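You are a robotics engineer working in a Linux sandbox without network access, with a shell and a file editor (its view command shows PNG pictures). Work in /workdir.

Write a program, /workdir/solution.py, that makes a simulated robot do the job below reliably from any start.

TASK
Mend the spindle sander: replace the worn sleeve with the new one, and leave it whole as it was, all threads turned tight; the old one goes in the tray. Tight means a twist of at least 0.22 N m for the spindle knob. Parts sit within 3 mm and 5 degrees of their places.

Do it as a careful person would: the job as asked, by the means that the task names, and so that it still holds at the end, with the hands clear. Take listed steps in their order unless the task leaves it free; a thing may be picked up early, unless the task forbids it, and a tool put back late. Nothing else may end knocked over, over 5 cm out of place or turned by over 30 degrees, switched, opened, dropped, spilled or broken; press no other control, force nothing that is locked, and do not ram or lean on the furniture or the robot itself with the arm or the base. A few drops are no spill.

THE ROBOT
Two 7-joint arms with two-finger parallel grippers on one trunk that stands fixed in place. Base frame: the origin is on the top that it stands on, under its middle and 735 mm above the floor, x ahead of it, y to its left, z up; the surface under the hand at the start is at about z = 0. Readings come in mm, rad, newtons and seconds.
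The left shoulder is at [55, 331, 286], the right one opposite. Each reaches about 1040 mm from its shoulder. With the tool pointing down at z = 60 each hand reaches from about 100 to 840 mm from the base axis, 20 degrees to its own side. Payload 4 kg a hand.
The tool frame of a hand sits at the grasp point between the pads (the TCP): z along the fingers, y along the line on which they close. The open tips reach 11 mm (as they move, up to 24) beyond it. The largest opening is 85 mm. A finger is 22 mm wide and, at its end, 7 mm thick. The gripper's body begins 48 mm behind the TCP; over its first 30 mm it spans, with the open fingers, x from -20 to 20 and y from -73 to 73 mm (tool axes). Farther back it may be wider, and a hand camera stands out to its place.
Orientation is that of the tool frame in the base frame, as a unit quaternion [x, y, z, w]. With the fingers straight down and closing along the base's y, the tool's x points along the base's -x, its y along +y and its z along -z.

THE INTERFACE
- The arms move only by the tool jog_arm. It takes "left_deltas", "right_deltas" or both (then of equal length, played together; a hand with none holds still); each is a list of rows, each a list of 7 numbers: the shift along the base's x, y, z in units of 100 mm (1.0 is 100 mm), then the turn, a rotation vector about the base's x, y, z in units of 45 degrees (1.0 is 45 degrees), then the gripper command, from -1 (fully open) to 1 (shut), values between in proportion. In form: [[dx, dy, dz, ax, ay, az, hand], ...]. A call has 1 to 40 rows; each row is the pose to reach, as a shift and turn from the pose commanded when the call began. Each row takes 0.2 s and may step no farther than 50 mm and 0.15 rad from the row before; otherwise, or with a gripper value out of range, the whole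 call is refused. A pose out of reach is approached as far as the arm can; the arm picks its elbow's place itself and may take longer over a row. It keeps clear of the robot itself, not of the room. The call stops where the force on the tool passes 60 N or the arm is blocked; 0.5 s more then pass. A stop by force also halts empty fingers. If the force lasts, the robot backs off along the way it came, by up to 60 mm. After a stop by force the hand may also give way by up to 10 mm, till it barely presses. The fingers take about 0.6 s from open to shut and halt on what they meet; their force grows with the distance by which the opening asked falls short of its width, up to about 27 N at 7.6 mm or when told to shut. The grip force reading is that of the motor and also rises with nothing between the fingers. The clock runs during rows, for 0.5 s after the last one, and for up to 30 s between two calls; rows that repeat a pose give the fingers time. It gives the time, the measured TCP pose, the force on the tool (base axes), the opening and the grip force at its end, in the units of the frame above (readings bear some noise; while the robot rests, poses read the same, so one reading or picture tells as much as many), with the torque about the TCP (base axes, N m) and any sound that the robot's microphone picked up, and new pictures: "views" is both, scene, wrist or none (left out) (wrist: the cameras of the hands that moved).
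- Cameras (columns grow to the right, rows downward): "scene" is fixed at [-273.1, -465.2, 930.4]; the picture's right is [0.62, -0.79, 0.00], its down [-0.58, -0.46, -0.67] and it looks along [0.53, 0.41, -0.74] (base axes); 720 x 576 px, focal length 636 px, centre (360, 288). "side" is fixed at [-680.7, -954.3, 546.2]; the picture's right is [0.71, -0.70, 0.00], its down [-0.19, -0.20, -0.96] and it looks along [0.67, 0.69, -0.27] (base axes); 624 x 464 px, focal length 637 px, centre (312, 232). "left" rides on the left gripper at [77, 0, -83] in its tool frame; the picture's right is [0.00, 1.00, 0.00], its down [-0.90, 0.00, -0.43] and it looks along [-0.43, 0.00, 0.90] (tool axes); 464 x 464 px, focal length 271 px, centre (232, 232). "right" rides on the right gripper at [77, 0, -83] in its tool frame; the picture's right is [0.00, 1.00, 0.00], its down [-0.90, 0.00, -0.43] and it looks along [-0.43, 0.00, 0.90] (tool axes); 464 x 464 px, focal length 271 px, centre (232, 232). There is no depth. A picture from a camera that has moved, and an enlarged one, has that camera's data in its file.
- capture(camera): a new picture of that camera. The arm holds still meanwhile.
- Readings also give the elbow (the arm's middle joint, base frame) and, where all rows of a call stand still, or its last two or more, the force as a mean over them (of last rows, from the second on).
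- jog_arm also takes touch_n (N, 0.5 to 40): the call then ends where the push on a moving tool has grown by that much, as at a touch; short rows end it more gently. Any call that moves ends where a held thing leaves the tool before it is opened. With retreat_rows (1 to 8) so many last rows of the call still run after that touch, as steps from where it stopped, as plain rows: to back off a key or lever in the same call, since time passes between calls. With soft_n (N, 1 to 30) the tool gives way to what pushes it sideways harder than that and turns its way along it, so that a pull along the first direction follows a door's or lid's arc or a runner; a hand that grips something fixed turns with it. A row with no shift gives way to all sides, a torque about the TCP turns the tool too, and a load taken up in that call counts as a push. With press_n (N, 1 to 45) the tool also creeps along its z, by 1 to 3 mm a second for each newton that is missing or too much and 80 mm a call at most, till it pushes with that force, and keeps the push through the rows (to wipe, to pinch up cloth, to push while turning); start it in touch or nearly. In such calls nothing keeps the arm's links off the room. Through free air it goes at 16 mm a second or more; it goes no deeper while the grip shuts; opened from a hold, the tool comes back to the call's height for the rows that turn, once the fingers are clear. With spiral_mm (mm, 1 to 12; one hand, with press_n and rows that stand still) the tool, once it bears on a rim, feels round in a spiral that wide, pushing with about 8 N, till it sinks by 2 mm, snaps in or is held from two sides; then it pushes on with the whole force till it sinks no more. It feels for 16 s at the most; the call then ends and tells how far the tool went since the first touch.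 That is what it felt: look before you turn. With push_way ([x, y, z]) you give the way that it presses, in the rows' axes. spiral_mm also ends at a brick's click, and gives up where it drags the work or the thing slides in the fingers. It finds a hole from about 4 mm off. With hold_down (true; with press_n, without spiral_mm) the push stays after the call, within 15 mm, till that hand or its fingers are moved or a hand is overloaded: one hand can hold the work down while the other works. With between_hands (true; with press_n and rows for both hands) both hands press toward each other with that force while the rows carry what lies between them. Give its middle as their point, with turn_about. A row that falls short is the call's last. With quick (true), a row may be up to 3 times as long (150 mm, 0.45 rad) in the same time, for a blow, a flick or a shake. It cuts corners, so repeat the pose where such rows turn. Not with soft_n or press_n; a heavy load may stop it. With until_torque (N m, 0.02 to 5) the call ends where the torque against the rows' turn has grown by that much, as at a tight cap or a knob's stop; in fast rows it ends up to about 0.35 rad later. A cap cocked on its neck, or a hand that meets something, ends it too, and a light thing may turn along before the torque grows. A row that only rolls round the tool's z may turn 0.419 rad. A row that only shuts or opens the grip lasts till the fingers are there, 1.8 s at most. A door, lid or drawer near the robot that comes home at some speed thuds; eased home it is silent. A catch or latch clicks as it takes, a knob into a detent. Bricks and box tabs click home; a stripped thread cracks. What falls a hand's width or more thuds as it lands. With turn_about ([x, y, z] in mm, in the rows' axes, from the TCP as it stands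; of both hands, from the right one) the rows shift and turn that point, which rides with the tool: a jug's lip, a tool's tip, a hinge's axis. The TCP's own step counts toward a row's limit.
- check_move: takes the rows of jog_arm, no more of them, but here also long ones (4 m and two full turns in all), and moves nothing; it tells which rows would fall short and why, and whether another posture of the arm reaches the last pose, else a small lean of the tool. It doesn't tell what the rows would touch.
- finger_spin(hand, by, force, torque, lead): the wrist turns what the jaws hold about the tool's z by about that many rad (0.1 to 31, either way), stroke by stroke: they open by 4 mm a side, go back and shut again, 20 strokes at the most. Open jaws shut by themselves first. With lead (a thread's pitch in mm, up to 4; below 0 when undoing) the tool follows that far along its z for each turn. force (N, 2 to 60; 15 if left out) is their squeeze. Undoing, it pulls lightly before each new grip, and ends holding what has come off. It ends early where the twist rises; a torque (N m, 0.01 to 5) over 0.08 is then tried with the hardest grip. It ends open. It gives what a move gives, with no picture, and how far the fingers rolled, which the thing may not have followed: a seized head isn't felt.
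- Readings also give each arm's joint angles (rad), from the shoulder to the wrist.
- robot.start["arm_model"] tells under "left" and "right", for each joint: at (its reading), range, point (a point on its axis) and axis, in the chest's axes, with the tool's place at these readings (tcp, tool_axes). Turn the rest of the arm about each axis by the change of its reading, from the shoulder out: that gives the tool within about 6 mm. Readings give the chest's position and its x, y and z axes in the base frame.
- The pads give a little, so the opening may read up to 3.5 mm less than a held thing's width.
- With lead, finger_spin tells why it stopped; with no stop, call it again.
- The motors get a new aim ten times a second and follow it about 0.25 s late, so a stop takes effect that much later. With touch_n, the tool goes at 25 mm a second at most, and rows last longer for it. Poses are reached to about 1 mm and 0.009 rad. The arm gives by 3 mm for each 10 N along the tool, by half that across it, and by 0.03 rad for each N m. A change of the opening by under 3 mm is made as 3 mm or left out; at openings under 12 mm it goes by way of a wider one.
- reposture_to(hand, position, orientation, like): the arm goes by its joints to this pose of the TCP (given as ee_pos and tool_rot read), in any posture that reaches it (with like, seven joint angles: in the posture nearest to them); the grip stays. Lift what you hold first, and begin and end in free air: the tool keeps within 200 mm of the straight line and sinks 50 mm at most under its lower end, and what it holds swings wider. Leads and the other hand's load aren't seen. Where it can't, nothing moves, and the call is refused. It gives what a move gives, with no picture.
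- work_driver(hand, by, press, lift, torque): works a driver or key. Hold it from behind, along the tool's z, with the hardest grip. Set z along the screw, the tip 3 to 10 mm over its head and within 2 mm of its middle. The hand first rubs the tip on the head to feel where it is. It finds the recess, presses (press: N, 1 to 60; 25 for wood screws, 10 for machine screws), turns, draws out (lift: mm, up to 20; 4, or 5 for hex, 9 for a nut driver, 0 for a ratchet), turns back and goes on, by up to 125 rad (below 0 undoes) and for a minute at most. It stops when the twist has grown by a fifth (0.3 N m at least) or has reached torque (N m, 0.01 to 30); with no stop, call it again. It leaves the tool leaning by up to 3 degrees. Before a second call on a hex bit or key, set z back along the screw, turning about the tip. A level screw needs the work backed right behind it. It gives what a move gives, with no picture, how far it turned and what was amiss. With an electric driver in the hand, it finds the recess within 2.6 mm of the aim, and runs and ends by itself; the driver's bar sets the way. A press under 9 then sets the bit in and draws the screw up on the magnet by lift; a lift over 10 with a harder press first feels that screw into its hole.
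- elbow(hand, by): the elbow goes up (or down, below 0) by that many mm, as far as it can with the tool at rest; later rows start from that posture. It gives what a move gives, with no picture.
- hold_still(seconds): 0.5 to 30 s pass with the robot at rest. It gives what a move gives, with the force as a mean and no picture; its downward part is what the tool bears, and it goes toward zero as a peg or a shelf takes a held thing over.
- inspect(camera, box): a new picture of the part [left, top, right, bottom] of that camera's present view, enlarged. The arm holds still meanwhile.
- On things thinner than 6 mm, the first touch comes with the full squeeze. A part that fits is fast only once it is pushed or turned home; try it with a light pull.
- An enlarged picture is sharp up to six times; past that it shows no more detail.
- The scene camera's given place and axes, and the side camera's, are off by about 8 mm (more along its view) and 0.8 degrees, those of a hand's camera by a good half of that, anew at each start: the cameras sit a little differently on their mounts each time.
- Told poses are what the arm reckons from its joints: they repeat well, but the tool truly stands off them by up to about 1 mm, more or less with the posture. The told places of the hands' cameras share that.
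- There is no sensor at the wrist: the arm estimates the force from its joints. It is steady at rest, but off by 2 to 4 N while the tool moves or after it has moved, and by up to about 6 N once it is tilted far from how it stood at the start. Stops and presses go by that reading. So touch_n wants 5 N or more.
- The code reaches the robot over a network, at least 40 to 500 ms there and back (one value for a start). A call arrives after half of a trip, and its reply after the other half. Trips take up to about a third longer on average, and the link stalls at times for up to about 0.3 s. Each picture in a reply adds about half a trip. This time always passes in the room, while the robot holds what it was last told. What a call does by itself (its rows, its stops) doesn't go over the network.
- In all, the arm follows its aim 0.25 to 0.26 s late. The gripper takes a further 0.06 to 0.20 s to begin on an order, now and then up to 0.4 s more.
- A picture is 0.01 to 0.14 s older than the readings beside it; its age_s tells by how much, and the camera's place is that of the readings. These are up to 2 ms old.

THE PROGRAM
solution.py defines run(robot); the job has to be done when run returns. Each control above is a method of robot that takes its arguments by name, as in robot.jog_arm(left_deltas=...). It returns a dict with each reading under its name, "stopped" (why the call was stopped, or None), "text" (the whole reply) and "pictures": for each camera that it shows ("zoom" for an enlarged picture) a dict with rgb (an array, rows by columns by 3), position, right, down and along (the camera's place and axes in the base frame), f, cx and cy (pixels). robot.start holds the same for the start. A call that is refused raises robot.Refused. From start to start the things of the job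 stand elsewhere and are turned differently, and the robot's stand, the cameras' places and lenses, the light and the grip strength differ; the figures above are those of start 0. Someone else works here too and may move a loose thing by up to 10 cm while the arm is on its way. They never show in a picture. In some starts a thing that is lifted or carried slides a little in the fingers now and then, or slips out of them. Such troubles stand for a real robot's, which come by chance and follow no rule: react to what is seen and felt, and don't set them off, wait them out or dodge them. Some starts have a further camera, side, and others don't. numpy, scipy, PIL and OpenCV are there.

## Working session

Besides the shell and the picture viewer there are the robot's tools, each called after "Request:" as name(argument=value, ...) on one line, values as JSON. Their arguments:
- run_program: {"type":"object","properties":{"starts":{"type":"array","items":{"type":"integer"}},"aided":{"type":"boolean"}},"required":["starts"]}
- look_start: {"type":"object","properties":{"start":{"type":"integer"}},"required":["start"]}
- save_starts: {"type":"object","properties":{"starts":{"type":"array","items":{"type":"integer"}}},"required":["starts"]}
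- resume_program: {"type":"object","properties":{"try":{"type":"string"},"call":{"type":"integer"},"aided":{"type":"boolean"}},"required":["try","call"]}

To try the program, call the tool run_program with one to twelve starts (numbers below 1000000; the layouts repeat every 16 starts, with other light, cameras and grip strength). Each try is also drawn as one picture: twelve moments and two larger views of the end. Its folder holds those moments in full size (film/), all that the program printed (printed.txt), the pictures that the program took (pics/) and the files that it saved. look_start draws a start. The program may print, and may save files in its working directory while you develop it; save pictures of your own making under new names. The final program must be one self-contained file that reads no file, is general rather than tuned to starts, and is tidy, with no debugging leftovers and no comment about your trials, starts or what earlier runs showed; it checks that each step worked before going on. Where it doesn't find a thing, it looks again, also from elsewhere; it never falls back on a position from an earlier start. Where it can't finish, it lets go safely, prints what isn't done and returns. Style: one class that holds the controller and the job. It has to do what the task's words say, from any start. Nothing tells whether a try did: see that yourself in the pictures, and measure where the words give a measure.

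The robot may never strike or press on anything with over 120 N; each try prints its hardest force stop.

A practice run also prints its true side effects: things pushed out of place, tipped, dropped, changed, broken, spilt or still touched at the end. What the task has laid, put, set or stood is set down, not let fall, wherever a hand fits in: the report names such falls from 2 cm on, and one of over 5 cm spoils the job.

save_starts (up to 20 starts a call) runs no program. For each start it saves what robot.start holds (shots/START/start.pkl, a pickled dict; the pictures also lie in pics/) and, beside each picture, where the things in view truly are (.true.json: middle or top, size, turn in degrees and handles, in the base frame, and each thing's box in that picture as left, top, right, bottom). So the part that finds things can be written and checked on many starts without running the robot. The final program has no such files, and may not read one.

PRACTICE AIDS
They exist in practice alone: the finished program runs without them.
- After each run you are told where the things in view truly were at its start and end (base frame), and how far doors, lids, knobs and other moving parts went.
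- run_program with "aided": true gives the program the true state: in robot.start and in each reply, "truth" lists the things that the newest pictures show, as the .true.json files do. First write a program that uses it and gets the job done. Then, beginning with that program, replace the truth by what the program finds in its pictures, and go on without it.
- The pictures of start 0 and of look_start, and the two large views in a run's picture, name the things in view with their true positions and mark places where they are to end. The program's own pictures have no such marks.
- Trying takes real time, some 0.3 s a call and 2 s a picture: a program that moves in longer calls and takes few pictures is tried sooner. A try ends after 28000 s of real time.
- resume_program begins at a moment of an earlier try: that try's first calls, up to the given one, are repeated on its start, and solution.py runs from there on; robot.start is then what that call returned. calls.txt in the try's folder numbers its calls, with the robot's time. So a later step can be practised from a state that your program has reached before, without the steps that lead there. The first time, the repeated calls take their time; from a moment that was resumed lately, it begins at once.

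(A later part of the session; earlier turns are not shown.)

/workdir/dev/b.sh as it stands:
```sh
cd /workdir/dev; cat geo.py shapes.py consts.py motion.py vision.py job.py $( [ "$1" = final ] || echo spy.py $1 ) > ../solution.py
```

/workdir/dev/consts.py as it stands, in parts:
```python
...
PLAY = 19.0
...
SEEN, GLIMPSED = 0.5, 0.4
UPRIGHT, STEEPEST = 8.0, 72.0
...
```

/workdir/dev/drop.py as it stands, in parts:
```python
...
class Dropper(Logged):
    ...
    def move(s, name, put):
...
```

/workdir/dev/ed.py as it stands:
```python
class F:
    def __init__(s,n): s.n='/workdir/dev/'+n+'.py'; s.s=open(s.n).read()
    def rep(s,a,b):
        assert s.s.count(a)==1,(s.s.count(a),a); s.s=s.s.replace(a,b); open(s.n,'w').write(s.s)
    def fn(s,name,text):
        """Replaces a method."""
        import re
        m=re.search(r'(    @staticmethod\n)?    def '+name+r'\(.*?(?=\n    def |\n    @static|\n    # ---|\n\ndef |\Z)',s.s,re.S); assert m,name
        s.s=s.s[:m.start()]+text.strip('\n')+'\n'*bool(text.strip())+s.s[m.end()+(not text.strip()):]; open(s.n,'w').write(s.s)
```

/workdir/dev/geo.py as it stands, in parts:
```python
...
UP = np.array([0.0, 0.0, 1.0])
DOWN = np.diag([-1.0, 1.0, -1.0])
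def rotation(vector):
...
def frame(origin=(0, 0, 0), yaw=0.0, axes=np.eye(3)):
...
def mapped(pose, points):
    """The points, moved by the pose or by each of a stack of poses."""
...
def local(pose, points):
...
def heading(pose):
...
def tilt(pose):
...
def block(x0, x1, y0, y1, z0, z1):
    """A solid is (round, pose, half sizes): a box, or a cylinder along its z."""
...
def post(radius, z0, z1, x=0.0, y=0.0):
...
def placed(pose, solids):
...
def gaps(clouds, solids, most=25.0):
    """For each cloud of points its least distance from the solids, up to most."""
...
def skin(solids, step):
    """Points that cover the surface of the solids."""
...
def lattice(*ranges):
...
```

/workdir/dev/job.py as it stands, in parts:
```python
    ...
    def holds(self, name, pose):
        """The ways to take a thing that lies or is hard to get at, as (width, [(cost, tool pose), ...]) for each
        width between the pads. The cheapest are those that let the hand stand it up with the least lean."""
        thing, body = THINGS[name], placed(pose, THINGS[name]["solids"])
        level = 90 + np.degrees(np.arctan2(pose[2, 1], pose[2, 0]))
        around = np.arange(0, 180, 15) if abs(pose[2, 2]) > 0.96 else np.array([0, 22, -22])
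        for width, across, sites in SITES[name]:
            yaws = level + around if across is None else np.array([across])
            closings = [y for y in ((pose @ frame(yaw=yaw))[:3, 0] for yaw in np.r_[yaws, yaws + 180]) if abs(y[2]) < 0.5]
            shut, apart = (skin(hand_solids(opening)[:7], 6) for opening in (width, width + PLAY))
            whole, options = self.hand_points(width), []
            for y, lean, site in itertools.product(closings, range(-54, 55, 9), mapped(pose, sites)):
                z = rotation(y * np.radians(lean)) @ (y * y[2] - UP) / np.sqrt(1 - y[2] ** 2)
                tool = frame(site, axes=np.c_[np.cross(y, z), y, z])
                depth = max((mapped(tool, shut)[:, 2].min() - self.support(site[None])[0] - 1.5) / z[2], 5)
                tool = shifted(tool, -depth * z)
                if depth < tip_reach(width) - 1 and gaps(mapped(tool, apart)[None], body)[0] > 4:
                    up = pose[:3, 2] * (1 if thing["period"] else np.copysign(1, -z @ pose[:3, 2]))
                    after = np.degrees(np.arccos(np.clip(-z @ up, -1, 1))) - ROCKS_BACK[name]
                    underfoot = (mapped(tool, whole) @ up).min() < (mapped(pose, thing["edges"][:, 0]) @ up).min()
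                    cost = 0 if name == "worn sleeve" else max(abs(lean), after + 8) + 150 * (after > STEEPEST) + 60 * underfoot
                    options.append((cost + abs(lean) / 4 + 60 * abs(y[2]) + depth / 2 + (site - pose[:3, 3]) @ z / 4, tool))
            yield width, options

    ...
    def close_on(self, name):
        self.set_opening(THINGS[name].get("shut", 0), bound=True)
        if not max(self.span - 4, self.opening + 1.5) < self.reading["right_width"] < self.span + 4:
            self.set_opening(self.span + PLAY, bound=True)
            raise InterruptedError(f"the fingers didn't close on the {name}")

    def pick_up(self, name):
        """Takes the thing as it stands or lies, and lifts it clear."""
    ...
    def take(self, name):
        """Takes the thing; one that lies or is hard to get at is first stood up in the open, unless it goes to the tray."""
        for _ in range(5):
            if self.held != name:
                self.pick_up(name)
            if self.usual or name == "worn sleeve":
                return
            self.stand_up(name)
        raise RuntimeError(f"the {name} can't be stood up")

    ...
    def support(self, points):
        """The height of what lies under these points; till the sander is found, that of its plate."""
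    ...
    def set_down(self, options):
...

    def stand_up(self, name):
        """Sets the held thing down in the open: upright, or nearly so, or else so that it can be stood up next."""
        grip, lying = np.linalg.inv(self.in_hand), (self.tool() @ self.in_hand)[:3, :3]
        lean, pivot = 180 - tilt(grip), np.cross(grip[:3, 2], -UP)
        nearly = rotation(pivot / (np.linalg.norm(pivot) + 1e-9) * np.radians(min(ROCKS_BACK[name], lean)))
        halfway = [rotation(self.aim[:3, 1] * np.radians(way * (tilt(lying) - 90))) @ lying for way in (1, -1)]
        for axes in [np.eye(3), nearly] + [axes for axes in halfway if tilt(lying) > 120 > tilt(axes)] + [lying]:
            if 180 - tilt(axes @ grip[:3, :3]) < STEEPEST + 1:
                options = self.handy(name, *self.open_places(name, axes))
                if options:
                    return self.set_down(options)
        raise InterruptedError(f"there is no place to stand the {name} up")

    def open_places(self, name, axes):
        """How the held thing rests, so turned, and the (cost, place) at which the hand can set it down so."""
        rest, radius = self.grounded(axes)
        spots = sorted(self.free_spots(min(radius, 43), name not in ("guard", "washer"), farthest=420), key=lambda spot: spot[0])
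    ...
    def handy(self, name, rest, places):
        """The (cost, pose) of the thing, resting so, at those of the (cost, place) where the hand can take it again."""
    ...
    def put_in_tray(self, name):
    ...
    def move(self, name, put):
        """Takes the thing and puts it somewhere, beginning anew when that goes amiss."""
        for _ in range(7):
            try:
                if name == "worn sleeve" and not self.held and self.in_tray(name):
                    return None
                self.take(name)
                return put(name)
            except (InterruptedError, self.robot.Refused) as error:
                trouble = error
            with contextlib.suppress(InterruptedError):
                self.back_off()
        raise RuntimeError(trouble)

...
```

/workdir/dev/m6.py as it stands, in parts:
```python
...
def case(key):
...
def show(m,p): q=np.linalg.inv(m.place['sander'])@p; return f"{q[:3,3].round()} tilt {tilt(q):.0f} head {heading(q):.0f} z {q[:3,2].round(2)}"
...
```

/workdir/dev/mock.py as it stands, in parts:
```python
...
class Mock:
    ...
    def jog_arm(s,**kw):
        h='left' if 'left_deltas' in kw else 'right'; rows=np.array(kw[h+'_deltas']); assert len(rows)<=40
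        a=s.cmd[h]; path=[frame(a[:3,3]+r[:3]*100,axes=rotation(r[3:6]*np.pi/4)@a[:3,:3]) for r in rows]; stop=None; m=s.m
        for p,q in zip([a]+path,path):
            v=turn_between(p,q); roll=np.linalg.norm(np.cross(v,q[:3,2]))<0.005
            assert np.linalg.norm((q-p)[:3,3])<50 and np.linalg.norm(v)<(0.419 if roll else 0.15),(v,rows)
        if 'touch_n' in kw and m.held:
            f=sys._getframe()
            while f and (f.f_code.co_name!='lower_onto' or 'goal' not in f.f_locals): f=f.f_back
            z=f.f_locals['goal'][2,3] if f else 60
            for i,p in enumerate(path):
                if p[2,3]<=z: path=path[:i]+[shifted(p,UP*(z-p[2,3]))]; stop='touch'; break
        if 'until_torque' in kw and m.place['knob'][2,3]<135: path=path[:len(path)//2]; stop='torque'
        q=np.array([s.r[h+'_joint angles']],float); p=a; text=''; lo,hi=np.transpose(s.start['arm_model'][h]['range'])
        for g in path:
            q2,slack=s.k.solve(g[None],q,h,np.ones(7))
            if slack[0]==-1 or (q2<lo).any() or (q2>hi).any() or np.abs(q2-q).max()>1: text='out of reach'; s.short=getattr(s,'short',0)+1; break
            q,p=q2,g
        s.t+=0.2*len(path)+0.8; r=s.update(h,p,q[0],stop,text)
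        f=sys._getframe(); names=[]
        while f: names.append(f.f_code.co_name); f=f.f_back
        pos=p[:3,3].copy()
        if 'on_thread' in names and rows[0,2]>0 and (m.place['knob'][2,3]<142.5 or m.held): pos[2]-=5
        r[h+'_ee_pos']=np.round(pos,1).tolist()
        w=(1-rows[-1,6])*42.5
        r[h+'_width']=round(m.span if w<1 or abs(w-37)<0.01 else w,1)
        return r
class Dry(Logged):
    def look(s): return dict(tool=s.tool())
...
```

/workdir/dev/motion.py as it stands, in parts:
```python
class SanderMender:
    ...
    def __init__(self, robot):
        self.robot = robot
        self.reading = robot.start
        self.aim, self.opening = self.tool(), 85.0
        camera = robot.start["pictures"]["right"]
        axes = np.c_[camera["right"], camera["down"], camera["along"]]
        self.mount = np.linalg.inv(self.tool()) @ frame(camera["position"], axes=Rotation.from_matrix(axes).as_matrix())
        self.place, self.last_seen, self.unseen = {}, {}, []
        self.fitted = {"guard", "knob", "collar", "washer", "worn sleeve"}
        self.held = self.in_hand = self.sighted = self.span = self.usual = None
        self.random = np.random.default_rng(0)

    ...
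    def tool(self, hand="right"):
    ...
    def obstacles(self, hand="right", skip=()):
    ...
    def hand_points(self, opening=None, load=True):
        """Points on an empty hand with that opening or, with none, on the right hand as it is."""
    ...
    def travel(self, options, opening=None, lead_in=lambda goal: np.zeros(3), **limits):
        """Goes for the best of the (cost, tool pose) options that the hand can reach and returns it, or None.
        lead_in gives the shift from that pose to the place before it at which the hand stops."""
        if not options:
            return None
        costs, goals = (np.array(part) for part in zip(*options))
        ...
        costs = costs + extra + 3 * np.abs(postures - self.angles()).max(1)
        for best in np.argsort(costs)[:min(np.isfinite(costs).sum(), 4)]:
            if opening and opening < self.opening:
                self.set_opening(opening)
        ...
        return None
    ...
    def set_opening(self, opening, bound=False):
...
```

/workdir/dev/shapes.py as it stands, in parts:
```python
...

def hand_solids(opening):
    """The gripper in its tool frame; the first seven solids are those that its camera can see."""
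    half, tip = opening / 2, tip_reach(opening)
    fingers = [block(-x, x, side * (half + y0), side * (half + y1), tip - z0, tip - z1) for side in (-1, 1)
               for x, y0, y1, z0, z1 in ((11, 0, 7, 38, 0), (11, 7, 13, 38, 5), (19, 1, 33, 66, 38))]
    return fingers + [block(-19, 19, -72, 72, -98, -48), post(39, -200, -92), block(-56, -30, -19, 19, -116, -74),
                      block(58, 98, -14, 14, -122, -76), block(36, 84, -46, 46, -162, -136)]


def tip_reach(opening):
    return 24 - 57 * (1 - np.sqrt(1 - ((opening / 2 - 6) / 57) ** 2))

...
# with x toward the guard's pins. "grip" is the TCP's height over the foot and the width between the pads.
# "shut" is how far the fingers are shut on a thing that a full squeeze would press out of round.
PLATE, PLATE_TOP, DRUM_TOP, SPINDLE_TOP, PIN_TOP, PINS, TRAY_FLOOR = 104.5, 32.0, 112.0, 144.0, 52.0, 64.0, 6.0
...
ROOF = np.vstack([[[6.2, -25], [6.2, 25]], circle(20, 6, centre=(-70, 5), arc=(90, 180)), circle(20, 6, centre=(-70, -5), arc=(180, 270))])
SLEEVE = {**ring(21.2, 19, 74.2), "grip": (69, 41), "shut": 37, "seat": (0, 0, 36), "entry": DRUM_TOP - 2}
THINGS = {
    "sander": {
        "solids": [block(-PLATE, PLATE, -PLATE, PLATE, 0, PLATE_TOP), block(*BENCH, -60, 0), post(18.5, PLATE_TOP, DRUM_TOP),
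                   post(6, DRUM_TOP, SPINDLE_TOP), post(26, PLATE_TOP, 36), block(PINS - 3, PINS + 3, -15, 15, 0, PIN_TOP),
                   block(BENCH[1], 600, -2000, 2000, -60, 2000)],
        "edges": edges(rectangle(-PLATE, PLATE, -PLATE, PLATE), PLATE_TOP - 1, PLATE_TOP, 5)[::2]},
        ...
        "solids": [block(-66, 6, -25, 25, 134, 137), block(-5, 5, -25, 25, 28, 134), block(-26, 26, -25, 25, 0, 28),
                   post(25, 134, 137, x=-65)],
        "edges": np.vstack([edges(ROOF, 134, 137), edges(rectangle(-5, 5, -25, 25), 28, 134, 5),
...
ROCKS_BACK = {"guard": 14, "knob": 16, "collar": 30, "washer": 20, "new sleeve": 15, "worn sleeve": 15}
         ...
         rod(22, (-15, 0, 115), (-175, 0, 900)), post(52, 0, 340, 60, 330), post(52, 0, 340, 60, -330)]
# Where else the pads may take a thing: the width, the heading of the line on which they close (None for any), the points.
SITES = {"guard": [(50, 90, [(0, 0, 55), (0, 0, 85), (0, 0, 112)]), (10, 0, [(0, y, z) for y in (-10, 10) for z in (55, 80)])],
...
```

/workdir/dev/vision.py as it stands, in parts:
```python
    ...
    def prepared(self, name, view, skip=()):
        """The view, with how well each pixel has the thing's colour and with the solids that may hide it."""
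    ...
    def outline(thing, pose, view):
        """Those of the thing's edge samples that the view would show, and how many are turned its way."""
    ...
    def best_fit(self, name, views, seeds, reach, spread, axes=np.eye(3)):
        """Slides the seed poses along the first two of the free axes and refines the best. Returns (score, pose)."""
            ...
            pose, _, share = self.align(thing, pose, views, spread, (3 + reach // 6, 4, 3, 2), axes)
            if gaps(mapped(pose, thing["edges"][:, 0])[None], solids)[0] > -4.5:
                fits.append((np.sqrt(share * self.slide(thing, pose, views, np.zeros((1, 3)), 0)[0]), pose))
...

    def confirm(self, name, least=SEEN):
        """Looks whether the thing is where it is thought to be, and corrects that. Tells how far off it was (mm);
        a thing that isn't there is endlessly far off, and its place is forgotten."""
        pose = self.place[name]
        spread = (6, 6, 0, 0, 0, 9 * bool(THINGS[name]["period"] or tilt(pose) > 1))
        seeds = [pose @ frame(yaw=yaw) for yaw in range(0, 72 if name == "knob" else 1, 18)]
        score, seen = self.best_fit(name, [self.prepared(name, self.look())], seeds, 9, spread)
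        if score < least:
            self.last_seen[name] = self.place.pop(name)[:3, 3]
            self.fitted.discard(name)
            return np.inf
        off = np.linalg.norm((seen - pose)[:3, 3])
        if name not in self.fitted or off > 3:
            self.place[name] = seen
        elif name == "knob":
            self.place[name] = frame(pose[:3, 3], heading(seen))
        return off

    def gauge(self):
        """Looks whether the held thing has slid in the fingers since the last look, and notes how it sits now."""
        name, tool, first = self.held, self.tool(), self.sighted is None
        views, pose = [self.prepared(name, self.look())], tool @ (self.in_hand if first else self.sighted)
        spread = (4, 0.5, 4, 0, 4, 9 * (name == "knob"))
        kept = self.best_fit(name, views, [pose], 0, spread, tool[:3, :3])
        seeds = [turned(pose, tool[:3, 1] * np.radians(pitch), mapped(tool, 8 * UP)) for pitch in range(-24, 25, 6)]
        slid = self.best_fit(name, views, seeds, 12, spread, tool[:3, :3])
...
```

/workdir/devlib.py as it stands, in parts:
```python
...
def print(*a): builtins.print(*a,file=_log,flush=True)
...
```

View /workdir/pics/a.png

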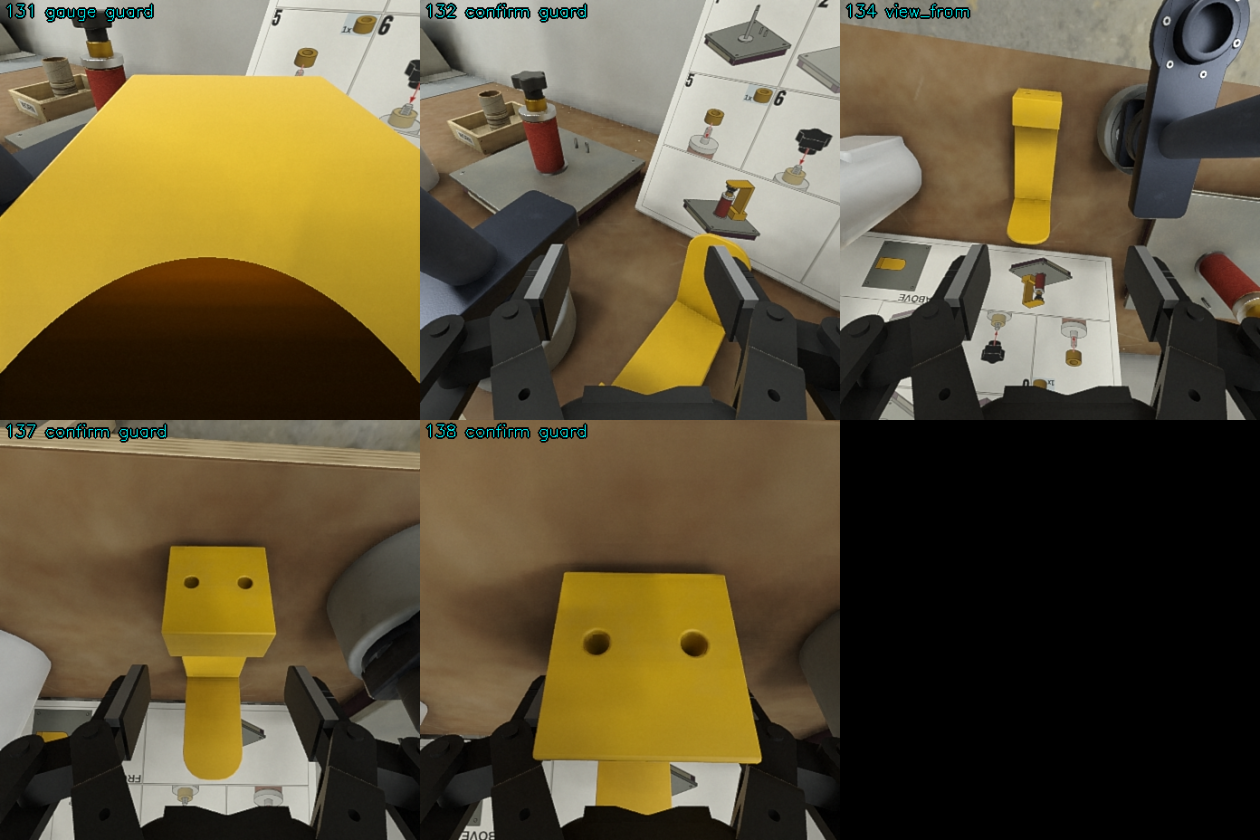

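```bash
cd /workdir/dev; cp -r . /tmp/dev_044; python - <<'E'
from ed import F
g=F('geo')
g.fn
s=open('geo.py').read()
a=s.index('def hand_solids'); b=s.index('def tip_reach')
s=s[:a]+'''def hand_solids(opening):
    """The gripper in its tool frame; the first seven solids are those that its camera can see."""
    half, tip = opening / 2, tip_reach(opening)
    fingers = [block(-x, x, side * (half + y0), side * (half + y1), tip - z0, tip - z1) for side in (-1, 1)
               for x, y0, y1, z0, z1 in ((11, 0, 7, 38, 0), (11, 7, 13, 38, 5), (19, 1, 33, 66, 38))]
    knuckles = [block(-19, 19, side * half * 0.75, side * half, -48, -28) for side in (-1, 1)]
    return fingers + [block(-19, 19, -72, 72, -98, -48), post(39, -200, -92), block(-56, -30, -19, 19, -116, -74),
                      block(58, 98, -14, 14, -122, -76), block(36, 84, -46, 46, -162, -136)] + knuckles


'''+s[b:]
open('geo.py','w').write(s)
f=F('shapes')
f.rep('''post(25, 134, 137, x=-65)],''','''post(25, 134, 137, x=-65), block(-80, -5, -18, 18, 118, 134)],''')
f.rep('''"grip": (69, 41), "shut": 37, ''','''"grip": (69, 41), "squeeze": 4, ''')
f.rep('''# "shut" is how far the fingers are shut on a thing that a full squeeze would press out of round.''','''# "squeeze" is how far the fingers go on after they meet a thing that their full force would press out of round.''')
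E
grep -n "SITES" -A3 shapes.py consts.py | head; grep -n "shut" *.py | grep -v old | cut -c1-140 | head -20
```

```text
shapes.py:82:SITES = {"guard": [(50, 90, [(0, 0, 55), (0, 0, 85), (0, 0, 112)]), (10, 0, [(0, y, z) for y in (-10, 10) for z in (55, 80)])],
shapes.py-83-         "knob": [(39, None, [(0, 0, 19)])], "collar": [(26, None, [(0, 0, 7)])], "washer": [(46, None, [(0, 0, 6.5)])],
shapes.py-84-         "worn sleeve": [(41, None, [(0, 0, 37)])], "new sleeve": [(41, None, [(0, 0, 17), (0, 0, 57)])]}
job.py:27:            shut, apart = (skin(hand_solids(opening)[:7], 6) for opening in (width, width + PLAY))
job.py:32:                depth = max((mapped(tool, shut)[:, 2].min() - self.support(site[None])[0] - 1.5) / z[2], 5)
job.py:75:        self.set_opening(THINGS[name].get("shut", 0), bound=True)
shapes.py:23:# "shut" is how far the fingers are shut on a thing that a full squeeze would press out of round.
shapes.py:29:SLEEVE = {**ring(21.2, 19, 74.2), "grip": (69, 41), "shut": 37, "seat": (0, 0, 36), "entry": DRUM_TOP - 2}Traceback (most recent call last):
  File "<stdin>", line 5, in <module>
ValueError: substring not found
```

```bash
cd /workdir/dev; python - <<'E'
from ed import F
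s=open('shapes.py').read()
a=s.index('def hand_solids'); b=s.index('def tip_reach')
s=s[:a]+'''def hand_solids(opening):
    """The gripper in its tool frame; the first seven solids are those that its camera can see."""
    half, tip = opening / 2, tip_reach(opening)
    fingers = [block(-x, x, side * (half + y0), side * (half + y1), tip - z0, tip - z1) for side in (-1, 1)
               for x, y0, y1, z0, z1 in ((11, 0, 7, 38, 0), (11, 7, 13, 38, 5), (19, 1, 33, 66, 38))]
    knuckles = [block(-19, 19, side * half * 0.75, side * half, -48, -28) for side in (-1, 1)]
    return fingers + [block(-19, 19, -72, 72, -98, -48), post(39, -200, -92), block(-56, -30, -19, 19, -116, -74),
                      block(58, 98, -14, 14, -122, -76), block(36, 84, -46, 46, -162, -136)] + knuckles


'''+s[b:]
a=s.index('# Where else the pads'); b=s.index('"new sleeve": [(41, None, [(0, 0, 17), (0, 0, 57)])]}')+len('"new sleeve": [(41, None, [(0, 0, 17), (0, 0, 57)])]}')
s=s[:a]+'''# Where else the pads may take a thing: the width, the line on which they close (None for any across its z), the points.
BY_ITS_ENDS = (74, (0, 0, 1), [(0, 0, 37)])
SITES = {"guard": [(50, (0, 1, 0), [(0, 0, 55), (0, 0, 85), (0, 0, 112)]), (10, (1, 0, 0), lattice([0], (-10, 10), (55, 80)))],
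         "knob": [(39, None, [(0, 0, 19)])], "collar": [(26, None, [(0, 0, 7)]), (14, (0, 0, 1), [(0, 0, 7)])],
         "washer": [(46, None, [(0, 0, 6.5)])], "worn sleeve": [(41, None, [(0, 0, 37)]), BY_ITS_ENDS],
         "new sleeve": [(41, None, [(0, 0, 17), (0, 0, 57)]), BY_ITS_ENDS]}'''+s[b:]
open('shapes.py','w').write(s)
f=F('shapes')
f.rep('''post(25, 134, 137, x=-65)],''','''post(25, 134, 137, x=-65), block(-80, -5, -18, 18, 118, 134)],''')
f.rep('''"grip": (69, 41), "shut": 37, ''','''"grip": (69, 41), "squeeze": 4, ''')
f.rep('''# "shut" is how far the fingers are shut on a thing that a full squeeze would press out of round.''','''# "squeeze" is how much farther the fingers shut on a thing that their full force would press out of round.''')
j=F('job')
j.rep('''THINGS[name].get("shut", 0), bound=True)''','''self.span - THINGS[name].get("squeeze", self.span), bound=True)''')
j.rep('''            yaws = level + around if across is None else np.array([across])
            closings = [y for y in ((pose @ frame(yaw=yaw))[:3, 0] for yaw in np.r_[yaws, yaws + 180]) if abs(y[2]) < 0.5]
            shut, apart = (skin(hand_solids(opening)[:7], 6) for opening in (width, width + PLAY))
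''','''            lines = np.array([across] if across else [frame(yaw=yaw)[:3, 0] for yaw in level + around]) @ pose[:3, :3].T
            closings = [y for y in np.vstack([lines, -lines]) if abs(y[2]) < 0.5]
            shut, apart = skin(hand_solids(width)[:7], 6), hand_solids(width + PLAY)
''')
j.rep('''thing, body = THINGS[name], placed(pose, THINGS[name]["solids"])''','''thing, body = THINGS[name], mapped(pose, skin(THINGS[name]["solids"], 8))''')
j.rep('''gaps(mapped(tool, apart)[None], body)[0] > 4:''','''gaps(local(tool, body)[None], apart, 5.0)[0] > 4:''')
j.fn('stand_up','''
    def stand_up(self, name):
        """Sets the held thing down in the open: upright, or nearly so, or else so that it can be stood up next."""
        grip, lying = np.linalg.inv(self.in_hand), (self.tool() @ self.in_hand)[:3, :3]
        lean, pivot = 180 - tilt(grip), np.cross(grip[:3, 2], -UP)
        nearly = rotation(pivot / (np.linalg.norm(pivot) + 1e-9) * np.radians(min(ROCKS_BACK[name], lean)))
        halfway = [rotation(self.aim[:3, 1] * np.radians(way * (tilt(lying) - 90))) @ lying for way in (1, -1)]
        ways = [(0, np.eye(3)), (15, nearly)] + [(40, axes) for axes in halfway if tilt(lying) > 120 > tilt(axes)] + [(60, lying)]
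        options = []
        for extra, axes in ways:
            lean = 180 - tilt(axes @ grip[:3, :3])
            extra += 3 * max(lean - 45, 0)
            if lean < STEEPEST + 1 and sum(cost < extra + 90 for cost, _ in options) < 12:
                options += [(extra + cost, pose) for cost, pose in self.handy(name, *self.open_places(name, axes))]
        self.set_down(options)
''')
j.rep('''        for _ in range(7):
            try:''','''        self.visited = []
        for _ in range(7):
            try:''')
j.rep('''            self.set_opening(self.span + PLAY, bound=True)
            raise InterruptedError(f"the fingers didn't close''','''            self.set_opening(self.span + PLAY, bound=True)
            if name not in self.fitted:
                self.forget(name)
            raise InterruptedError(f"the fingers didn't close''')
m=F('motion')
m.rep('''self.place, self.last_seen, self.unseen = {}, {}, []''','''self.place, self.last_seen, self.unseen, self.visited = {}, {}, [], []''')
m.rep('''        lead_in gives the shift from that pose to the place before it at which the hand stops."""''','''        lead_in gives the shift from that pose to the place before it at which the hand stops.
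        Poses like those that were gone for earlier in this step of the job cost more, so that a new try differs."""''')
m.rep('''        for best in np.argsort(costs)[:min(np.isfinite(costs).sum(), 4)]:
            if opening''','''        for _ in range(min(np.isfinite(costs).sum(), 4)):
            repeats = sum(np.exp(-np.sum(((goals - pose)[:, :3] / (0.8, 0.8, 0.8, 30)) ** 2, (1, 2))) for pose in self.visited)
            best = np.argmin(costs + 50 * repeats)
            costs[best] = np.inf
            self.visited.append(goals[best])
            if opening''')
v=F('vision')
v.rep('''[None], solids)[0] > -4.5:''','''[None], solids)[0] > -12:''')
v.fn('confirm','''
    def confirm(self, name, least=SEEN):
        """Looks whether the thing is where it is thought to be, and corrects that. Tells how far off it was (mm);
        a thing that isn't there is endlessly far off, and one that something hides counts as in its place."""
        pose, view = self.place[name], self.prepared(name, self.look())
        shown, facing = self.outline(THINGS[name], pose, view)
        spread = (6, 6, 0, 0, 0, 9 * bool(THINGS[name]["period"] or tilt(pose) > 1))
        seeds = [pose @ frame(yaw=yaw) for yaw in range(0, 72 if name == "knob" else 1, 18)]
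        score, seen = self.best_fit(name, [view], seeds, 9, spread)
        if score < least and len(shown) < 0.25 * facing:
            return 0.0
        if score < least:
            self.forget(name)
            return np.inf
        off = np.linalg.norm((seen - pose)[:3, 3])
        if name not in self.fitted or off > 3:
            self.place[name] = seen
        elif name == "knob":
            self.place[name] = frame(pose[:3, 3], heading(seen))
        return off

    def forget(self, name):
        self.last_seen[name] = self.place.pop(name)[:3, 3]
        self.fitted.discard(name)
''')
E
sed -i 's/w<1 or abs(w-37)<0.01/w<1 or abs(w-m.span+4)<0.01/; s/r\[h+._width.\]=round(m.span if w<1/r[h+"_width"]=round(w if not m.span else m.span if w<1/' mock.py; sed -i 's/w<1 or abs(w-m.span+4)/w<1 or abs(w-(m.span or 0)+4)/' mock.py; grep -n "_width" mock.py; sh b.sh; export OMP_NUM_THREADS=1 OPENBLAS_NUM_THREADS=1; (python mock.py 0 1 2 3 4 5 6 7 > /tmp/a.txt 2>&1 &  python mock.py 8 9 10 11 12 13 14 15 > /tmp/b.txt 2>&1; wait); cat /tmp/a.txt /tmp/b.txt | cut -c1-170
```

```text
54:        r[h+"_width"]=round(w if not m.span else m.span if w<1 or abs(w-(m.span or 0)+4)<0.01 else w,1)
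0 ok 6 577 s cpu 11 elb u -213.0 49.0 g0 25 short 0 top 168 L [ 65 347 706] {gu: [165, 60, -7], kn: [-60, 60], co: [45, -75], wa: [-90, 150], wo: [54, 235]}
1 ok 6 578 s cpu 10 elb u -213.0 70.0 g0 25 short 0 top 169 L [ 65 347 706] {gu: [-90, 165, -7], kn: [-60, 60], co: [45, 75], wa: [165, 120], wo: [54, 235]}
2 ok 6 570 s cpu 15 elb u -201.0 71.0 g0 25 short 0 top 170 L [ 65 347 706] {gu: [165, 60, -7], kn: [-60, -60], co: [30, -75], wa: [150, -45], wo: [54, 235]}
3 ok 6 564 s cpu 13 elb u -201.0 59.0 g0 25 short 0 top 173 L [ 65 347 706] {gu: [165, 60, -7], kn: [-60, -60], co: [30, -75], wa: [0, -150], wo: [54, 235]}
4 ok 6 586 s cpu 12 elb u -213.0 49.0 g0 25 short 0 top 165 L [ 65 347 706] {gu: [165, 60, -7], kn: [-60, 60], co: [45, -75], wa: [-90, 150], wo: [54, 235]}
5 ok 6 575 s cpu 11 elb u -216.0 46.0 g0 25 short 0 top 165 L [ 65 347 706] {gu: [165, 60, -6], kn: [-60, 60], co: [45, -75], wa: [-90, 150], wo: [58, 235]}
6 ok 6 575 s cpu 13 elb u -201.0 87.0 g0 25 short 0 top 166 L [ 65 347 706] {gu: [165, 60, -7], kn: [-60, -60], co: [15, -75], wa: [180, -30], wo: [54, 235]}
7 ok 6 553 s cpu 16 elb u -231.0 78.0 g0 25 short 0 top 171 L [ 65 347 706] {gu: [-30, -165, -6], kn: [-60, 60], co: [30, 75], wa: [165, -45], wo: [58, 235]}
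8 ok 6 580 s cpu 16 elb u -216.0 46.0 g0 25 short 0 top 166 L [ 65 347 706] {gu: [165, 60, -6], kn: [-60, 60], co: [45, -75], wa: [-90, 150], wo: [58, 235]}
9 ok 6 560 s cpu 14 elb u -201.0 71.0 g0 25 short 0 top 168 L [ 65 347 706] {gu: [165, 60, -7], kn: [-60, -60], co: [30, -75], wa: [150, -45], wo: [54, 235]}
10 ok 6 564 s cpu 17 elb u -228.0 72.0 g0 25 short 0 top 171 L [ 65 347 706] {gu: [165, 60, -7], kn: [-60, 60], co: [45, -75], wa: [150, -45], wo: [54, 235]}
11 ok 6 561 s cpu 16 elb u -201.0 59.0 g0 25 short 0 top 170 L [ 65 347 706] {gu: [165, 60, -7], kn: [-60, -60], co: [30, -75], wa: [0, -150], wo: [54, 235]}
12 ok 6 570 s cpu 15 elb u -201.0 71.0 g0 25 short 0 top 174 L [ 65 347 706] {gu: [165, 60, -7], kn: [-60, -60], co: [30, -75], wa: [150, -45], wo: [54, 235]}
13 ok 6 578 s cpu 12 elb u -214.0 49.0 g0 25 short 0 top 168 L [ 65 347 707] {gu: [165, 60, -7], kn: [-60, 60], co: [45, -75], wa: [-90, 150], wo: [54, 235]}
14 ok 6 589 s cpu 15 elb u -213.0 53.0 g0 25 short 0 top 175 L [ 65 347 706] {gu: [165, 60, -7], kn: [-60, 60], co: [45, -75], wa: [-90, 150], wo: [54, 235]}
15 ok 6 581 s cpu 16 elb u -202.0 59.0 g0 25 short 0 top 181 L [ 64 347 706] {gu: [165, 60, -7], kn: [-60, -60], co: [30, -75], wa: [-15, -165], wo: [54, 235]}
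```

```bash
cd /workdir/dev; export OMP_NUM_THREADS=1 OPENBLAS_NUM_THREADS=1; (timeout 2400 python m3.py f 201 7 > /tmp/a.txt 2>&1 &  timeout 2400 python m3.py m 202 12 > /tmp/b.txt 2>&1; wait); cat /tmp/a.txt /tmp/b.txt | cut -c1-170
```

```text
Still running in the background as job /tmp/bash_jobs.1000/df14dff45060 (pid 9602).
```

```bash
cat /tmp/a.txt /tmp/b.txt | cut -c1-150
```

```text
f201_8 2 guard tilt 90 at [97. 82. 32.] dir 56 the guard can't be stood up [5] 26
f201_16 1 guard tilt 90 at [-49.  26.  32.] dir 68 the hand has no way to the guard [0] 2
f201_19 10 collar tilt 90 at [ 69. -35.  32.] dir -156 ok [3] 38
f201_22 10 collar tilt 90 at [-62.  22.  32.] dir -176 the collar can't be stood up [5] 68
f201_23 10 knob tilt 90 at [-35.   8.  32.] dir -25 there is no way for the knob [7] 28
f201_24 10 guard tilt 90 at [165.  47.   0.] dir 87 the guard can't be stood up [5] 30
f201_27 15 collar tilt 90 at [-25. -40.  32.] dir 162 the hand has no way to the collar [0] 1
f201_32 15 guard tilt 90 at [75. 12. 32.] dir -75 the hand has no way to the guard [0] 2
f201_34 6 knob tilt 90 at [ 27. -90.  32.] dir 25 there is no way for the knob [7] 26
f201_39 6 knob tilt 54 at [ 67. -88.  32.] dir 39 the hand has no way to the knob [0] 1
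f201_40 6 guard tilt 65 at [203. 101.   0.] dir 90 the hand has no way to the guard [0] 1
f201_41 7 guard tilt 90 at [-139. -171.    0.] dir -155 the hand has no way to the guard [0] 2
f201_44 7 worn sleeve tilt 90 at [ 2. 46. 32.] dir -4 the hand has no way to the worn sleeve [0] 3
f201_48 7 guard tilt 90 at [ -70. -194.    0.] dir -80 the guard can't be stood up [5] 31
f201_49 12 guard tilt 90 at [89.  2. 32.] dir 37 the guard can't be stood up [5] 20
f201_51 12 collar tilt 90 at [-43. -29.  32.] dir -82 the hand has no way to the collar [0] 1
f201_54 12 collar tilt 90 at [ 84. -15.  32.] dir -99 the hand has no way to the collar [0] 1
f201_56 12 guard tilt 90 at [92. 30. 32.] dir -31 the guard can't be stood up [5] 20
guard 5 of 14 rounds [0 4 1] cpu 18.0
knob 11 of 14 rounds [0 8 3] cpu 20.0
collar 10 of 14 rounds [0 6 3 1] cpu 19.0
worn sleeve 6 of 7 rounds [6] cpu 2.0
new sleeve 7 of 7 rounds [0 4 3] cpu 22.0
m202_10 14 guard tilt 0 at [217.  41.   0.] dir 0 the hand has no way to the guard [0] 2
m202_13 6 washer tilt 0 at [140.   2.   0.] dir 0 the hand has no way to the washer [0] 4
m202_14 6 washer tilt 0 at [217.  13.   0.] dir 0 the hand has no way to the washer [0] 3
m202_60 9 guard tilt 0 at [218.  61.   0.] dir 0 the hand has no way to the guard [0] 3
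m202_64 2 washer tilt 0 at [205. -80.   0.] dir 0 the hand has no way to the washer [0] 3
m202_80 1 guard tilt 0 at [-155.  172.    0.] dir 0 the hand has no way to the guard [0] 5
m202_99 8 guard tilt 0 at [222.  36.   0.] dir 0 the hand has no way to the guard [0] 3
m202_103 10 washer tilt 0 at [195. -83.   0.] dir 0 the hand has no way to the washer [0] 2
m202_104 10 washer tilt 0 at [215. -71.   0.] dir 0 the hand has no way to the washer [0] 2
new sleeve 24 of 24 rounds [24] cpu 2.0
washer 19 of 24 rounds [10  9] cpu 5.0
collar 24 of 24 rounds [22  2] cpu 1.0
knob 24 of 24 rounds [22  2] cpu 1.0
guard 20 of 24 rounds [13  7] cpu 3.0
```

```bash
cd /workdir/dev; export OMP_NUM_THREADS=1 OPENBLAS_NUM_THREADS=1; (python m6.py f201_8 f201_24 f201_49 f201_23 > /tmp/a.txt 2>&1 & python m6.py f201_22 f201_34 m202_13 m202_64 m202_80 > /tmp/b.txt 2>&1; wait); cat /tmp/a.txt /tmp/b.txt | cut -c1-190 | awk '/^==/{n=0} {n++; if(n<7 || /FAIL|ok/) print}'
```

```text
== f201_8 guard [65. 22. 58.] tilt 90 head 63 z [0.5 0.9 0. ] {'sa': [0.0, 0.0], 'le': [135.0, -333.0], 'tr': [54.0, 235.0], 'wo': [54.0, 235.0]}
  grip 50 [-5. -0. 85.] z [ 1. -0. -0.] lean 0
  put [168.  22.  26.] tilt 90 head 93 z [-0.1  1.   0. ] lean 0
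  grip 50 [ -5.  -0. 110.] z [0.9 0.  0.3] lean 18
  put [168. -68.  26.] tilt 90 head 105 z [-0.1  1.  -0. ] lean 18
  grip 50 [-5. -0. 85.] z [1. 0. 0.] lean 0
  FAIL the guard can't be stood up 19
== f201_24 guard [169. -21.  26.] tilt 90 head 94 z [-0.1  1.   0. ] {'sa': [0.0, 0.0], 'le': [148.0, -338.0], 'tr': [54.0, 235.0], 'wo': [54.0, 235.0]}
  grip 50 [-5.  0. 85.] z [ 1. -0. -0.] lean 0
  put [170. -68.  26.] tilt 90 head 94 z [-0.1  1.   0. ] lean 0
  grip 50 [-5. -0. 85.] z [ 1.  0. -0.] lean 0
  put [170.  22.  26.] tilt 90 head 94 z [-0.1  1.   0. ] lean 0
  grip 50 [ -5.  -0. 110.] z [ 0.9 -0.   0.3] lean 18
  FAIL the guard can't be stood up 29
== f201_49 guard [ 40. -45.  58.] tilt 90 head 44 z [0.7 0.7 0. ] {'sa': [0.0, 0.0], 'le': [136.0, -337.0], 'tr': [54.0, 235.0], 'ne': [-32.0, -243.0]}
  grip 50 [-5.  0. 85.] z [ 1.  0. -0.] lean 0
  put [227. -19.  26.] tilt 90 head 134 z [-0.7  0.7  0. ] lean 0
  grip 50 [-5.  0. 85.] z [ 1. -0. -0.] lean 0
  put [227.  26.  26.] tilt 90 head 134 z [-0.7  0.7  0. ] lean 0
  grip 50 [-5.  0. 85.] z [ 1.  0. -0.] lean 0
  FAIL the guard can't be stood up 23
== f201_23 knob [-47.  11.  52.] tilt 90 head 72 z [ 0.9 -0.3  0. ] {'sa': [0.0, 0.0], 'le': [148.0, -338.0], 'tr': [54.0, 235.0], 'gu': [165.0, 60.0], 'wo': [54.0, 235.0]}
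  grip 39 [-6.  2. 17.] z [ 0.9 -0.3  0.3] lean 18
  FAIL there is no way for the knob 27
== f201_22 collar [-55.  23.  45.] tilt 90 head -169 z [-1.  -0.2  0. ] {'sa': [0.0, 0.0], 'le': [148.0, -338.0], 'tr': [54.0, 235.0], 'gu': [165.0, 60.0], 'kn': [-60.0, 60.0], 'wo': [54.0, 
  grip 14 [-15.  -5.   7.] z [ 0.9  0.3 -0. ] lean 18
  put [ 55. 365.  13.] tilt 90 head -34 z [ 0.7 -0.8  0. ] lean 18
  grip 26 [-15.  -0.  15.] z [ 0.9 -0.  -0.5] lean 27
  put [ -1. 382.  13.] tilt 90 head -100 z [ 0.2 -1.   0. ] lean 27
  grip 26 [-15.   0.  15.] z [ 0.9  0.  -0.5] lean 27
  FAIL the collar can't be stood up 51
== f201_34 knob [ 17. -98.  52.] tilt 90 head 122 z [0.8 0.5 0. ] {'sa': [0.0, 0.0], 'le': [138.0, -328.0], 'tr': [54.0, 235.0], 'ne': [-41.0, -183.0], 'gu': [165.0, 60.0]}
  grip 39 [-6.  2. 17.] z [ 0.9 -0.3  0.3] lean 18
  FAIL there is no way for the knob 27
== m202_13 washer [140.   2.   0.] tilt 0 head 90 z [0. 0. 1.] {'sa': [0.0, 0.0], 'le': [138.0, -328.0], 'tr': [54.0, 235.0], 'gu': [165.0, 60.0], 'kn': [-60.0, -60.0], 'co': [15.0, -75.0], 
  FAIL the hand has no way to the washer 2
== m202_64 washer [205. -80.   0.] tilt 0 head -45 z [0. 0. 1.] {'sa': [0.0, 0.0], 'le': [135.0, -333.0], 'tr': [54.0, 235.0], 'gu': [165.0, 60.0], 'kn': [-60.0, -60.0], 'co': [30.0, -75.0],
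  FAIL the hand has no way to the washer 2
== m202_80 guard [-155.  172.    0.] tilt 0 head -0 z [0. 0. 1.] {'sa': [0.0, 0.0], 'le': [107.0, -337.0], 'tr': [54.0, 235.0], 'wo': [54.0, 235.0]}
  FAIL the hand has no way to the guard 3
```

```bash
cd /workdir/dev; cat > m9.py <<'E'
"""Replays mock cases, showing stand_up's options: m9.py KEY..."""
from m6 import *
for key in sys.argv[1:]:
    r,m,name=case(key); print('==',key,name,show(m,m.real[name]))
    lg=m.let_go; co=m.close_on; hd=m.handy; cnt=[0]
    def let_go(t):
        print('  put',show(m,t),'lean',round(180-tilt(m.aim))); return lg(t)
    def close_on(n):
        cnt[0]+=1
        if cnt[0]>3: raise RuntimeError('enough')
        print('  grip',m.span,local(m.place[n],m.aim[:3,3]).round(),'z',(m.aim[:3,2]@m.place[n][:3,:3]).round(2),'x',(m.aim[:3,0]@m.place[n][:3,:3]).round(1),'lean',round(180-tilt(m.aim))); return co(n)
    def handy(n,rest,places):
        o=hd(n,rest,places); cnt.append(0)
        if len(cnt)>14: raise RuntimeError('enough')
        print('     tilt',round(tilt(rest)),'lean',round(180-tilt(rest@np.linalg.inv(m.in_hand))),'places',len(places),'handy',len(o),np.sort([c for c,_ in o])[:3].round()); return o
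    m.let_go=let_go; m.close_on=close_on; m.handy=handy; t0=time.time()
    try: m.move(name,lambda n: m.put_in_tray(n) if n=='worn sleeve' else None); print('  ok',round(time.time()-t0))
    except RuntimeError as e: print('  FAIL',e,round(time.time()-t0))
E
export OMP_NUM_THREADS=1 OPENBLAS_NUM_THREADS=1; (python m9.py f201_24 f201_23 > /tmp/a.txt 2>&1 & python m9.py f201_22  > /tmp/b.txt 2>&1; wait); cat /tmp/a.txt /tmp/b.txt | cut -c1-190 | uniq | head -60
```

```text
== f201_24 guard [169. -21.  26.] tilt 90 head 94 z [-0.1  1.   0. ]
  grip 50 [-5.  0. 85.] z [ 1. -0. -0.] x [ 0. -0.  1.] lean 0
     tilt 90 lean 0 places 20 handy 20 [307. 308. 309.]
  put [170. -68.  26.] tilt 90 head 94 z [-0.1  1.   0. ] lean 0
  grip 50 [-5. -0. 85.] z [ 1.  0. -0.] x [ 0. -0.  1.] lean 0
     tilt 90 lean 0 places 20 handy 20 [307. 308. 309.]
  put [170.  22.  26.] tilt 90 head 94 z [-0.1  1.   0. ] lean 0
  grip 50 [ -5.  -0. 110.] z [ 0.9 -0.   0.3] x [-0.3 -0.   1. ] lean 18
     tilt 90 lean 18 places 20 handy 20 [307. 308. 309.]
  put [160.  98.  26.] tilt 90 head -87 z [ 0.1 -1.  -0. ] lean 18
  FAIL enough 17
== f201_23 knob [-47.  11.  52.] tilt 90 head 72 z [ 0.9 -0.3  0. ]
  grip 39 [-6.  2. 17.] z [ 0.9 -0.3  0.3] x [ 0.3 -0.1 -1. ] lean 18
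     tilt 90 lean 18 places 71 handy 0 []
  FAIL there is no way for the knob 40
== f201_22 collar [-55.  23.  45.] tilt 90 head -169 z [-1.  -0.2  0. ]
  grip 14 [-15.  -5.   7.] z [ 0.9  0.3 -0. ] x [ 0.3 -1.   0. ] lean 18
     tilt 30 lean 60 places 0 handy 0 []
     tilt 90 lean 18 places 76 handy 16 [186. 199. 206.]
  put [ 55. 365.  13.] tilt 90 head -34 z [ 0.7 -0.8  0. ] lean 18
  grip 26 [-15.  -0.  15.] z [ 0.9 -0.  -0.5] x [-0.5  0.  -0.9] lean 27
     tilt 0 lean 63 places 2 handy 0 []
     tilt 30 lean 33 places 42 handy 0 []
     tilt 90 lean 27 places 80 handy 80 [169. 169. 169.]
  put [ -1. 382.  13.] tilt 90 head -100 z [ 0.2 -1.   0. ] lean 27
  grip 26 [-15.   0.  15.] z [ 0.9  0.  -0.5] x [-0.5  0.  -0.9] lean 27
     tilt 0 lean 63 places 2 handy 0 []
     tilt 30 lean 33 places 42 handy 0 []
     tilt 90 lean 27 places 80 handy 80 [169. 169. 169.]
  put [107. 382.  13.] tilt 90 head -112 z [-0.3 -0.9  0. ] lean 27
  FAIL enough 34
```

```bash
cd /workdir/dev; cat > /tmp/d.py <<'E'
import sys; sys.path.insert(0,'/workdir/dev')
from m6 import *
for key in sys.argv[1:]:
    r,m,name=case(key); hd=m.handy; pr=m.prospects; st=[0]
    def prospects(goals,stops,opening=None,skip=(),least=2.5):
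        c=pr(goals,stops,opening,skip,least)
        if st[0]:
            pts=m.hand_points(opening,load=False); so=m.obstacles()
            g=gaps(mapped(goals,pts)+3*UP,so); print('   ',len(goals),'op',opening,'z',goals[:,2,3].min().round(1),'lean',round(180-tilt(goals[0])),'gap max',g.max().round(1),'ok',np.isfinite(c[0]).sum())
        return c
    def handy(n,rest,places):
        print('tilt',round(tilt(rest)),rest[:3,3].round(1),len(places)); st[0]=1; o=hd(n,rest,places); st[0]=0
        if places and not o: raise RuntimeError('x')
        return o
    m.handy=handy; m.prospects=prospects
    try: m.move(name,lambda n: None)
    except RuntimeError as e: print(e)
E
OMP_NUM_THREADS=1 python /tmp/d.py f201_23 f201_22 | uniq
```

```text
tilt 90 [-13.7   7.2  19.8] 71
    71 op 58.0 z 26.1 lean 36 gap max 7.1 ok 0
    71 op 58.0 z 25.1 lean 45 gap max 6.8 ok 0
    71 op 58.0 z 26.4 lean 27 gap max 7.4 ok 0
    71 op 58.0 z 34.2 lean 41 gap max 3.4 ok 0
    71 op 58.0 z 33.3 lean 49 gap max 3.1 ok 0
x
tilt 30 [-3.4 -1.1 14.6] 0
tilt 90 [ 7.1  0.4 12.8] 76
    76 op 45.0 z 27.0 lean 36 gap max 6.1 ok 0
    76 op 45.0 z 27.0 lean 36 gap max 6.1 ok 1
    76 op 45.0 z 27.0 lean 36 gap max 6.1 ok 4
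    76 op 45.0 z 27.0 lean 36 gap max 6.1 ok 0
    76 op 45.0 z 27.5 lean 27 gap max 6.3 ok 1
    76 op 45.0 z 27.5 lean 27 gap max 6.3 ok 7
    76 op 45.0 z 27.5 lean 27 gap max 6.3 ok 2
tilt 0 [0. 0. 7.] 2
    2 op 45.0 z 25.3 lean 0 gap max 6.7 ok 0
    2 op 45.0 z 25.3 lean 0 gap max -1.3 ok 0
x
```

```bash
cd /workdir/dev; cat > /tmp/d.py <<'E'
import sys; sys.path.insert(0,'/workdir/dev')
from m6 import *
r,m,name=case(sys.argv[1]); print({k[:2]:local(m.place['sander'],v[:3,3])[:2].round().tolist() for k,v in m.place.items() if k not in m.fitted}, m.place['sander'][:2,3])
us=np.arange(-180,220,40); vs=np.arange(-280,420,40)
out=[]
for lean in (0,20,40,55):
    sp=mapped(m.place['sander'],lattice(us,vs,[0])); sp[:,2]=m.support(sp)+30
    G=np.array([frame(p,yaw,DOWN@rotation((0,np.radians(s*lean),0))) for p in sp for s in(1,-1) for yaw in range(0,360,30)])
    c=m.prospects(G,G@frame(-60*UP),58)[0].reshape(len(us),len(vs),24)
    out.append(np.isfinite(c).sum(-1))
for a,b in ((0,1),(2,3)):
  for i,u in enumerate(us): print(f'{u:5d}',' '.join(f'{x:2d}' if x else ' .' for x in out[a][i]),' | ',' '.join(f'{x:2d}' if x else ' .' for x in out[b][i]))
  print()
print(vs)
E
OMP_NUM_THREADS=1 python /tmp/d.py f201_23
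```

```text
{'sa': [0.0, 0.0], 'le': [148.0, -338.0], 'tr': [54.0, 235.0], 'gu': [165.0, 60.0], 'wo': [54.0, 235.0]} [186.  82.]
 -180  .  .  .  .  .  .  .  6 24 20  .  .  .  .  .  .  .  .  |   2  4  .  .  .  .  .  8 13 16  4  .  .  .  .  .  .  .
 -140  .  .  .  .  .  .  .  .  8  8  .  .  .  .  .  .  .  .  |   .  4  .  .  .  .  .  2  8  5  3  .  .  .  .  .  .  .
 -100  .  .  .  .  .  .  6 16 24 24  4  .  .  .  .  .  .  .  |   .  3  .  .  .  .  3  6 18 14  1  3  .  .  .  .  .  .
  -60  .  .  .  8  .  8 10  6 14 22  .  2  .  .  .  .  .  .  |   .  7  7  2  .  2  .  5  4 12  .  3  1  1  .  2  2  1
  -20  .  .  . 18  . 14  2  .  2 14  .  8  .  6  .  .  .  .  |   .  7  8  8  .  3  3  .  4  6  .  7  .  .  .  3  4  2
   20  .  .  .  8  . 14  2  .  2  8  .  4  .  .  4  .  .  .  |   .  1  3  4  .  5  4  .  .  4  .  .  .  .  .  1  5  4
   60  .  .  .  .  . 20  8  2  .  .  .  .  4  .  .  .  .  .  |   .  .  .  .  . 12  3  .  .  4  .  .  1  .  .  1  7  1
  100  .  .  .  .  .  8  6  .  .  .  .  .  .  4  .  .  .  .  |   .  .  .  .  .  4  8  2  .  .  1  .  .  .  .  2  5  .
  140  .  .  .  .  .  .  .  .  .  .  .  6  4  .  .  .  .  .  |   .  .  .  .  .  .  1  .  .  .  1  2  .  .  .  5  6  .
  180  .  .  .  .  .  .  6  .  .  .  .  4  8  8  .  .  .  .  |   .  .  .  .  .  .  2  1  .  .  1  4  6  7  5  4  1  .

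 -180  9  2  1  .  .  .  .  4  6  9  5  .  .  .  .  .  .  .  |   6  3  2  .  .  .  .  2  4  4  4  .  .  .  .  .  .  .
 -140  6  2  .  .  .  .  .  .  2  3  3  1  .  .  .  .  .  .  |   4  2  .  .  .  .  .  .  2  2  .  .  .  .  .  .  .  .
 -100  7  6  2  .  .  .  .  1  6  6  1  1  .  .  .  .  2  2  |   2  1  .  .  .  .  .  2  4  3  .  .  .  .  .  .  1  1
  -60  7  4  3  2  .  2  .  1  4  4  .  2  .  .  .  3  2  3  |   3  1  1  .  .  .  .  2  4  2  .  .  .  .  .  .  .  1
  -20  5  5  2  2  .  .  .  .  .  .  .  1  .  .  .  .  2  2  |   3  1  .  .  .  .  .  .  .  .  .  .  .  .  .  .  .  1
   20  2  1  1  .  .  .  .  .  .  .  .  .  .  .  .  .  3  2  |   .  .  .  .  .  .  .  .  .  .  .  .  .  .  .  .  .  1
   60  .  .  .  .  .  .  .  .  .  .  .  .  .  .  .  .  3  3  |   .  .  .  .  .  .  .  .  .  .  .  .  .  .  .  .  .  1
  100  .  .  .  .  .  .  .  .  .  2  .  .  .  .  .  .  1  2  |   .  .  .  .  .  .  .  .  .  .  .  .  .  .  .  .  .  1
  140  .  .  .  .  .  .  .  .  .  .  .  .  .  .  .  2  3  3  |   .  .  .  .  .  .  .  .  .  .  .  .  .  .  .  .  1  1
  180  .  .  .  .  .  .  1  .  .  .  .  1  2  .  2  2  2  3  |   .  .  .  .  .  .  .  .  .  .  .  .  .  .  .  .  .  1

[-280 -240 -200 -160 -120  -80  -40    0   40   80  120  160  200  240  280  320  360  400]
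```

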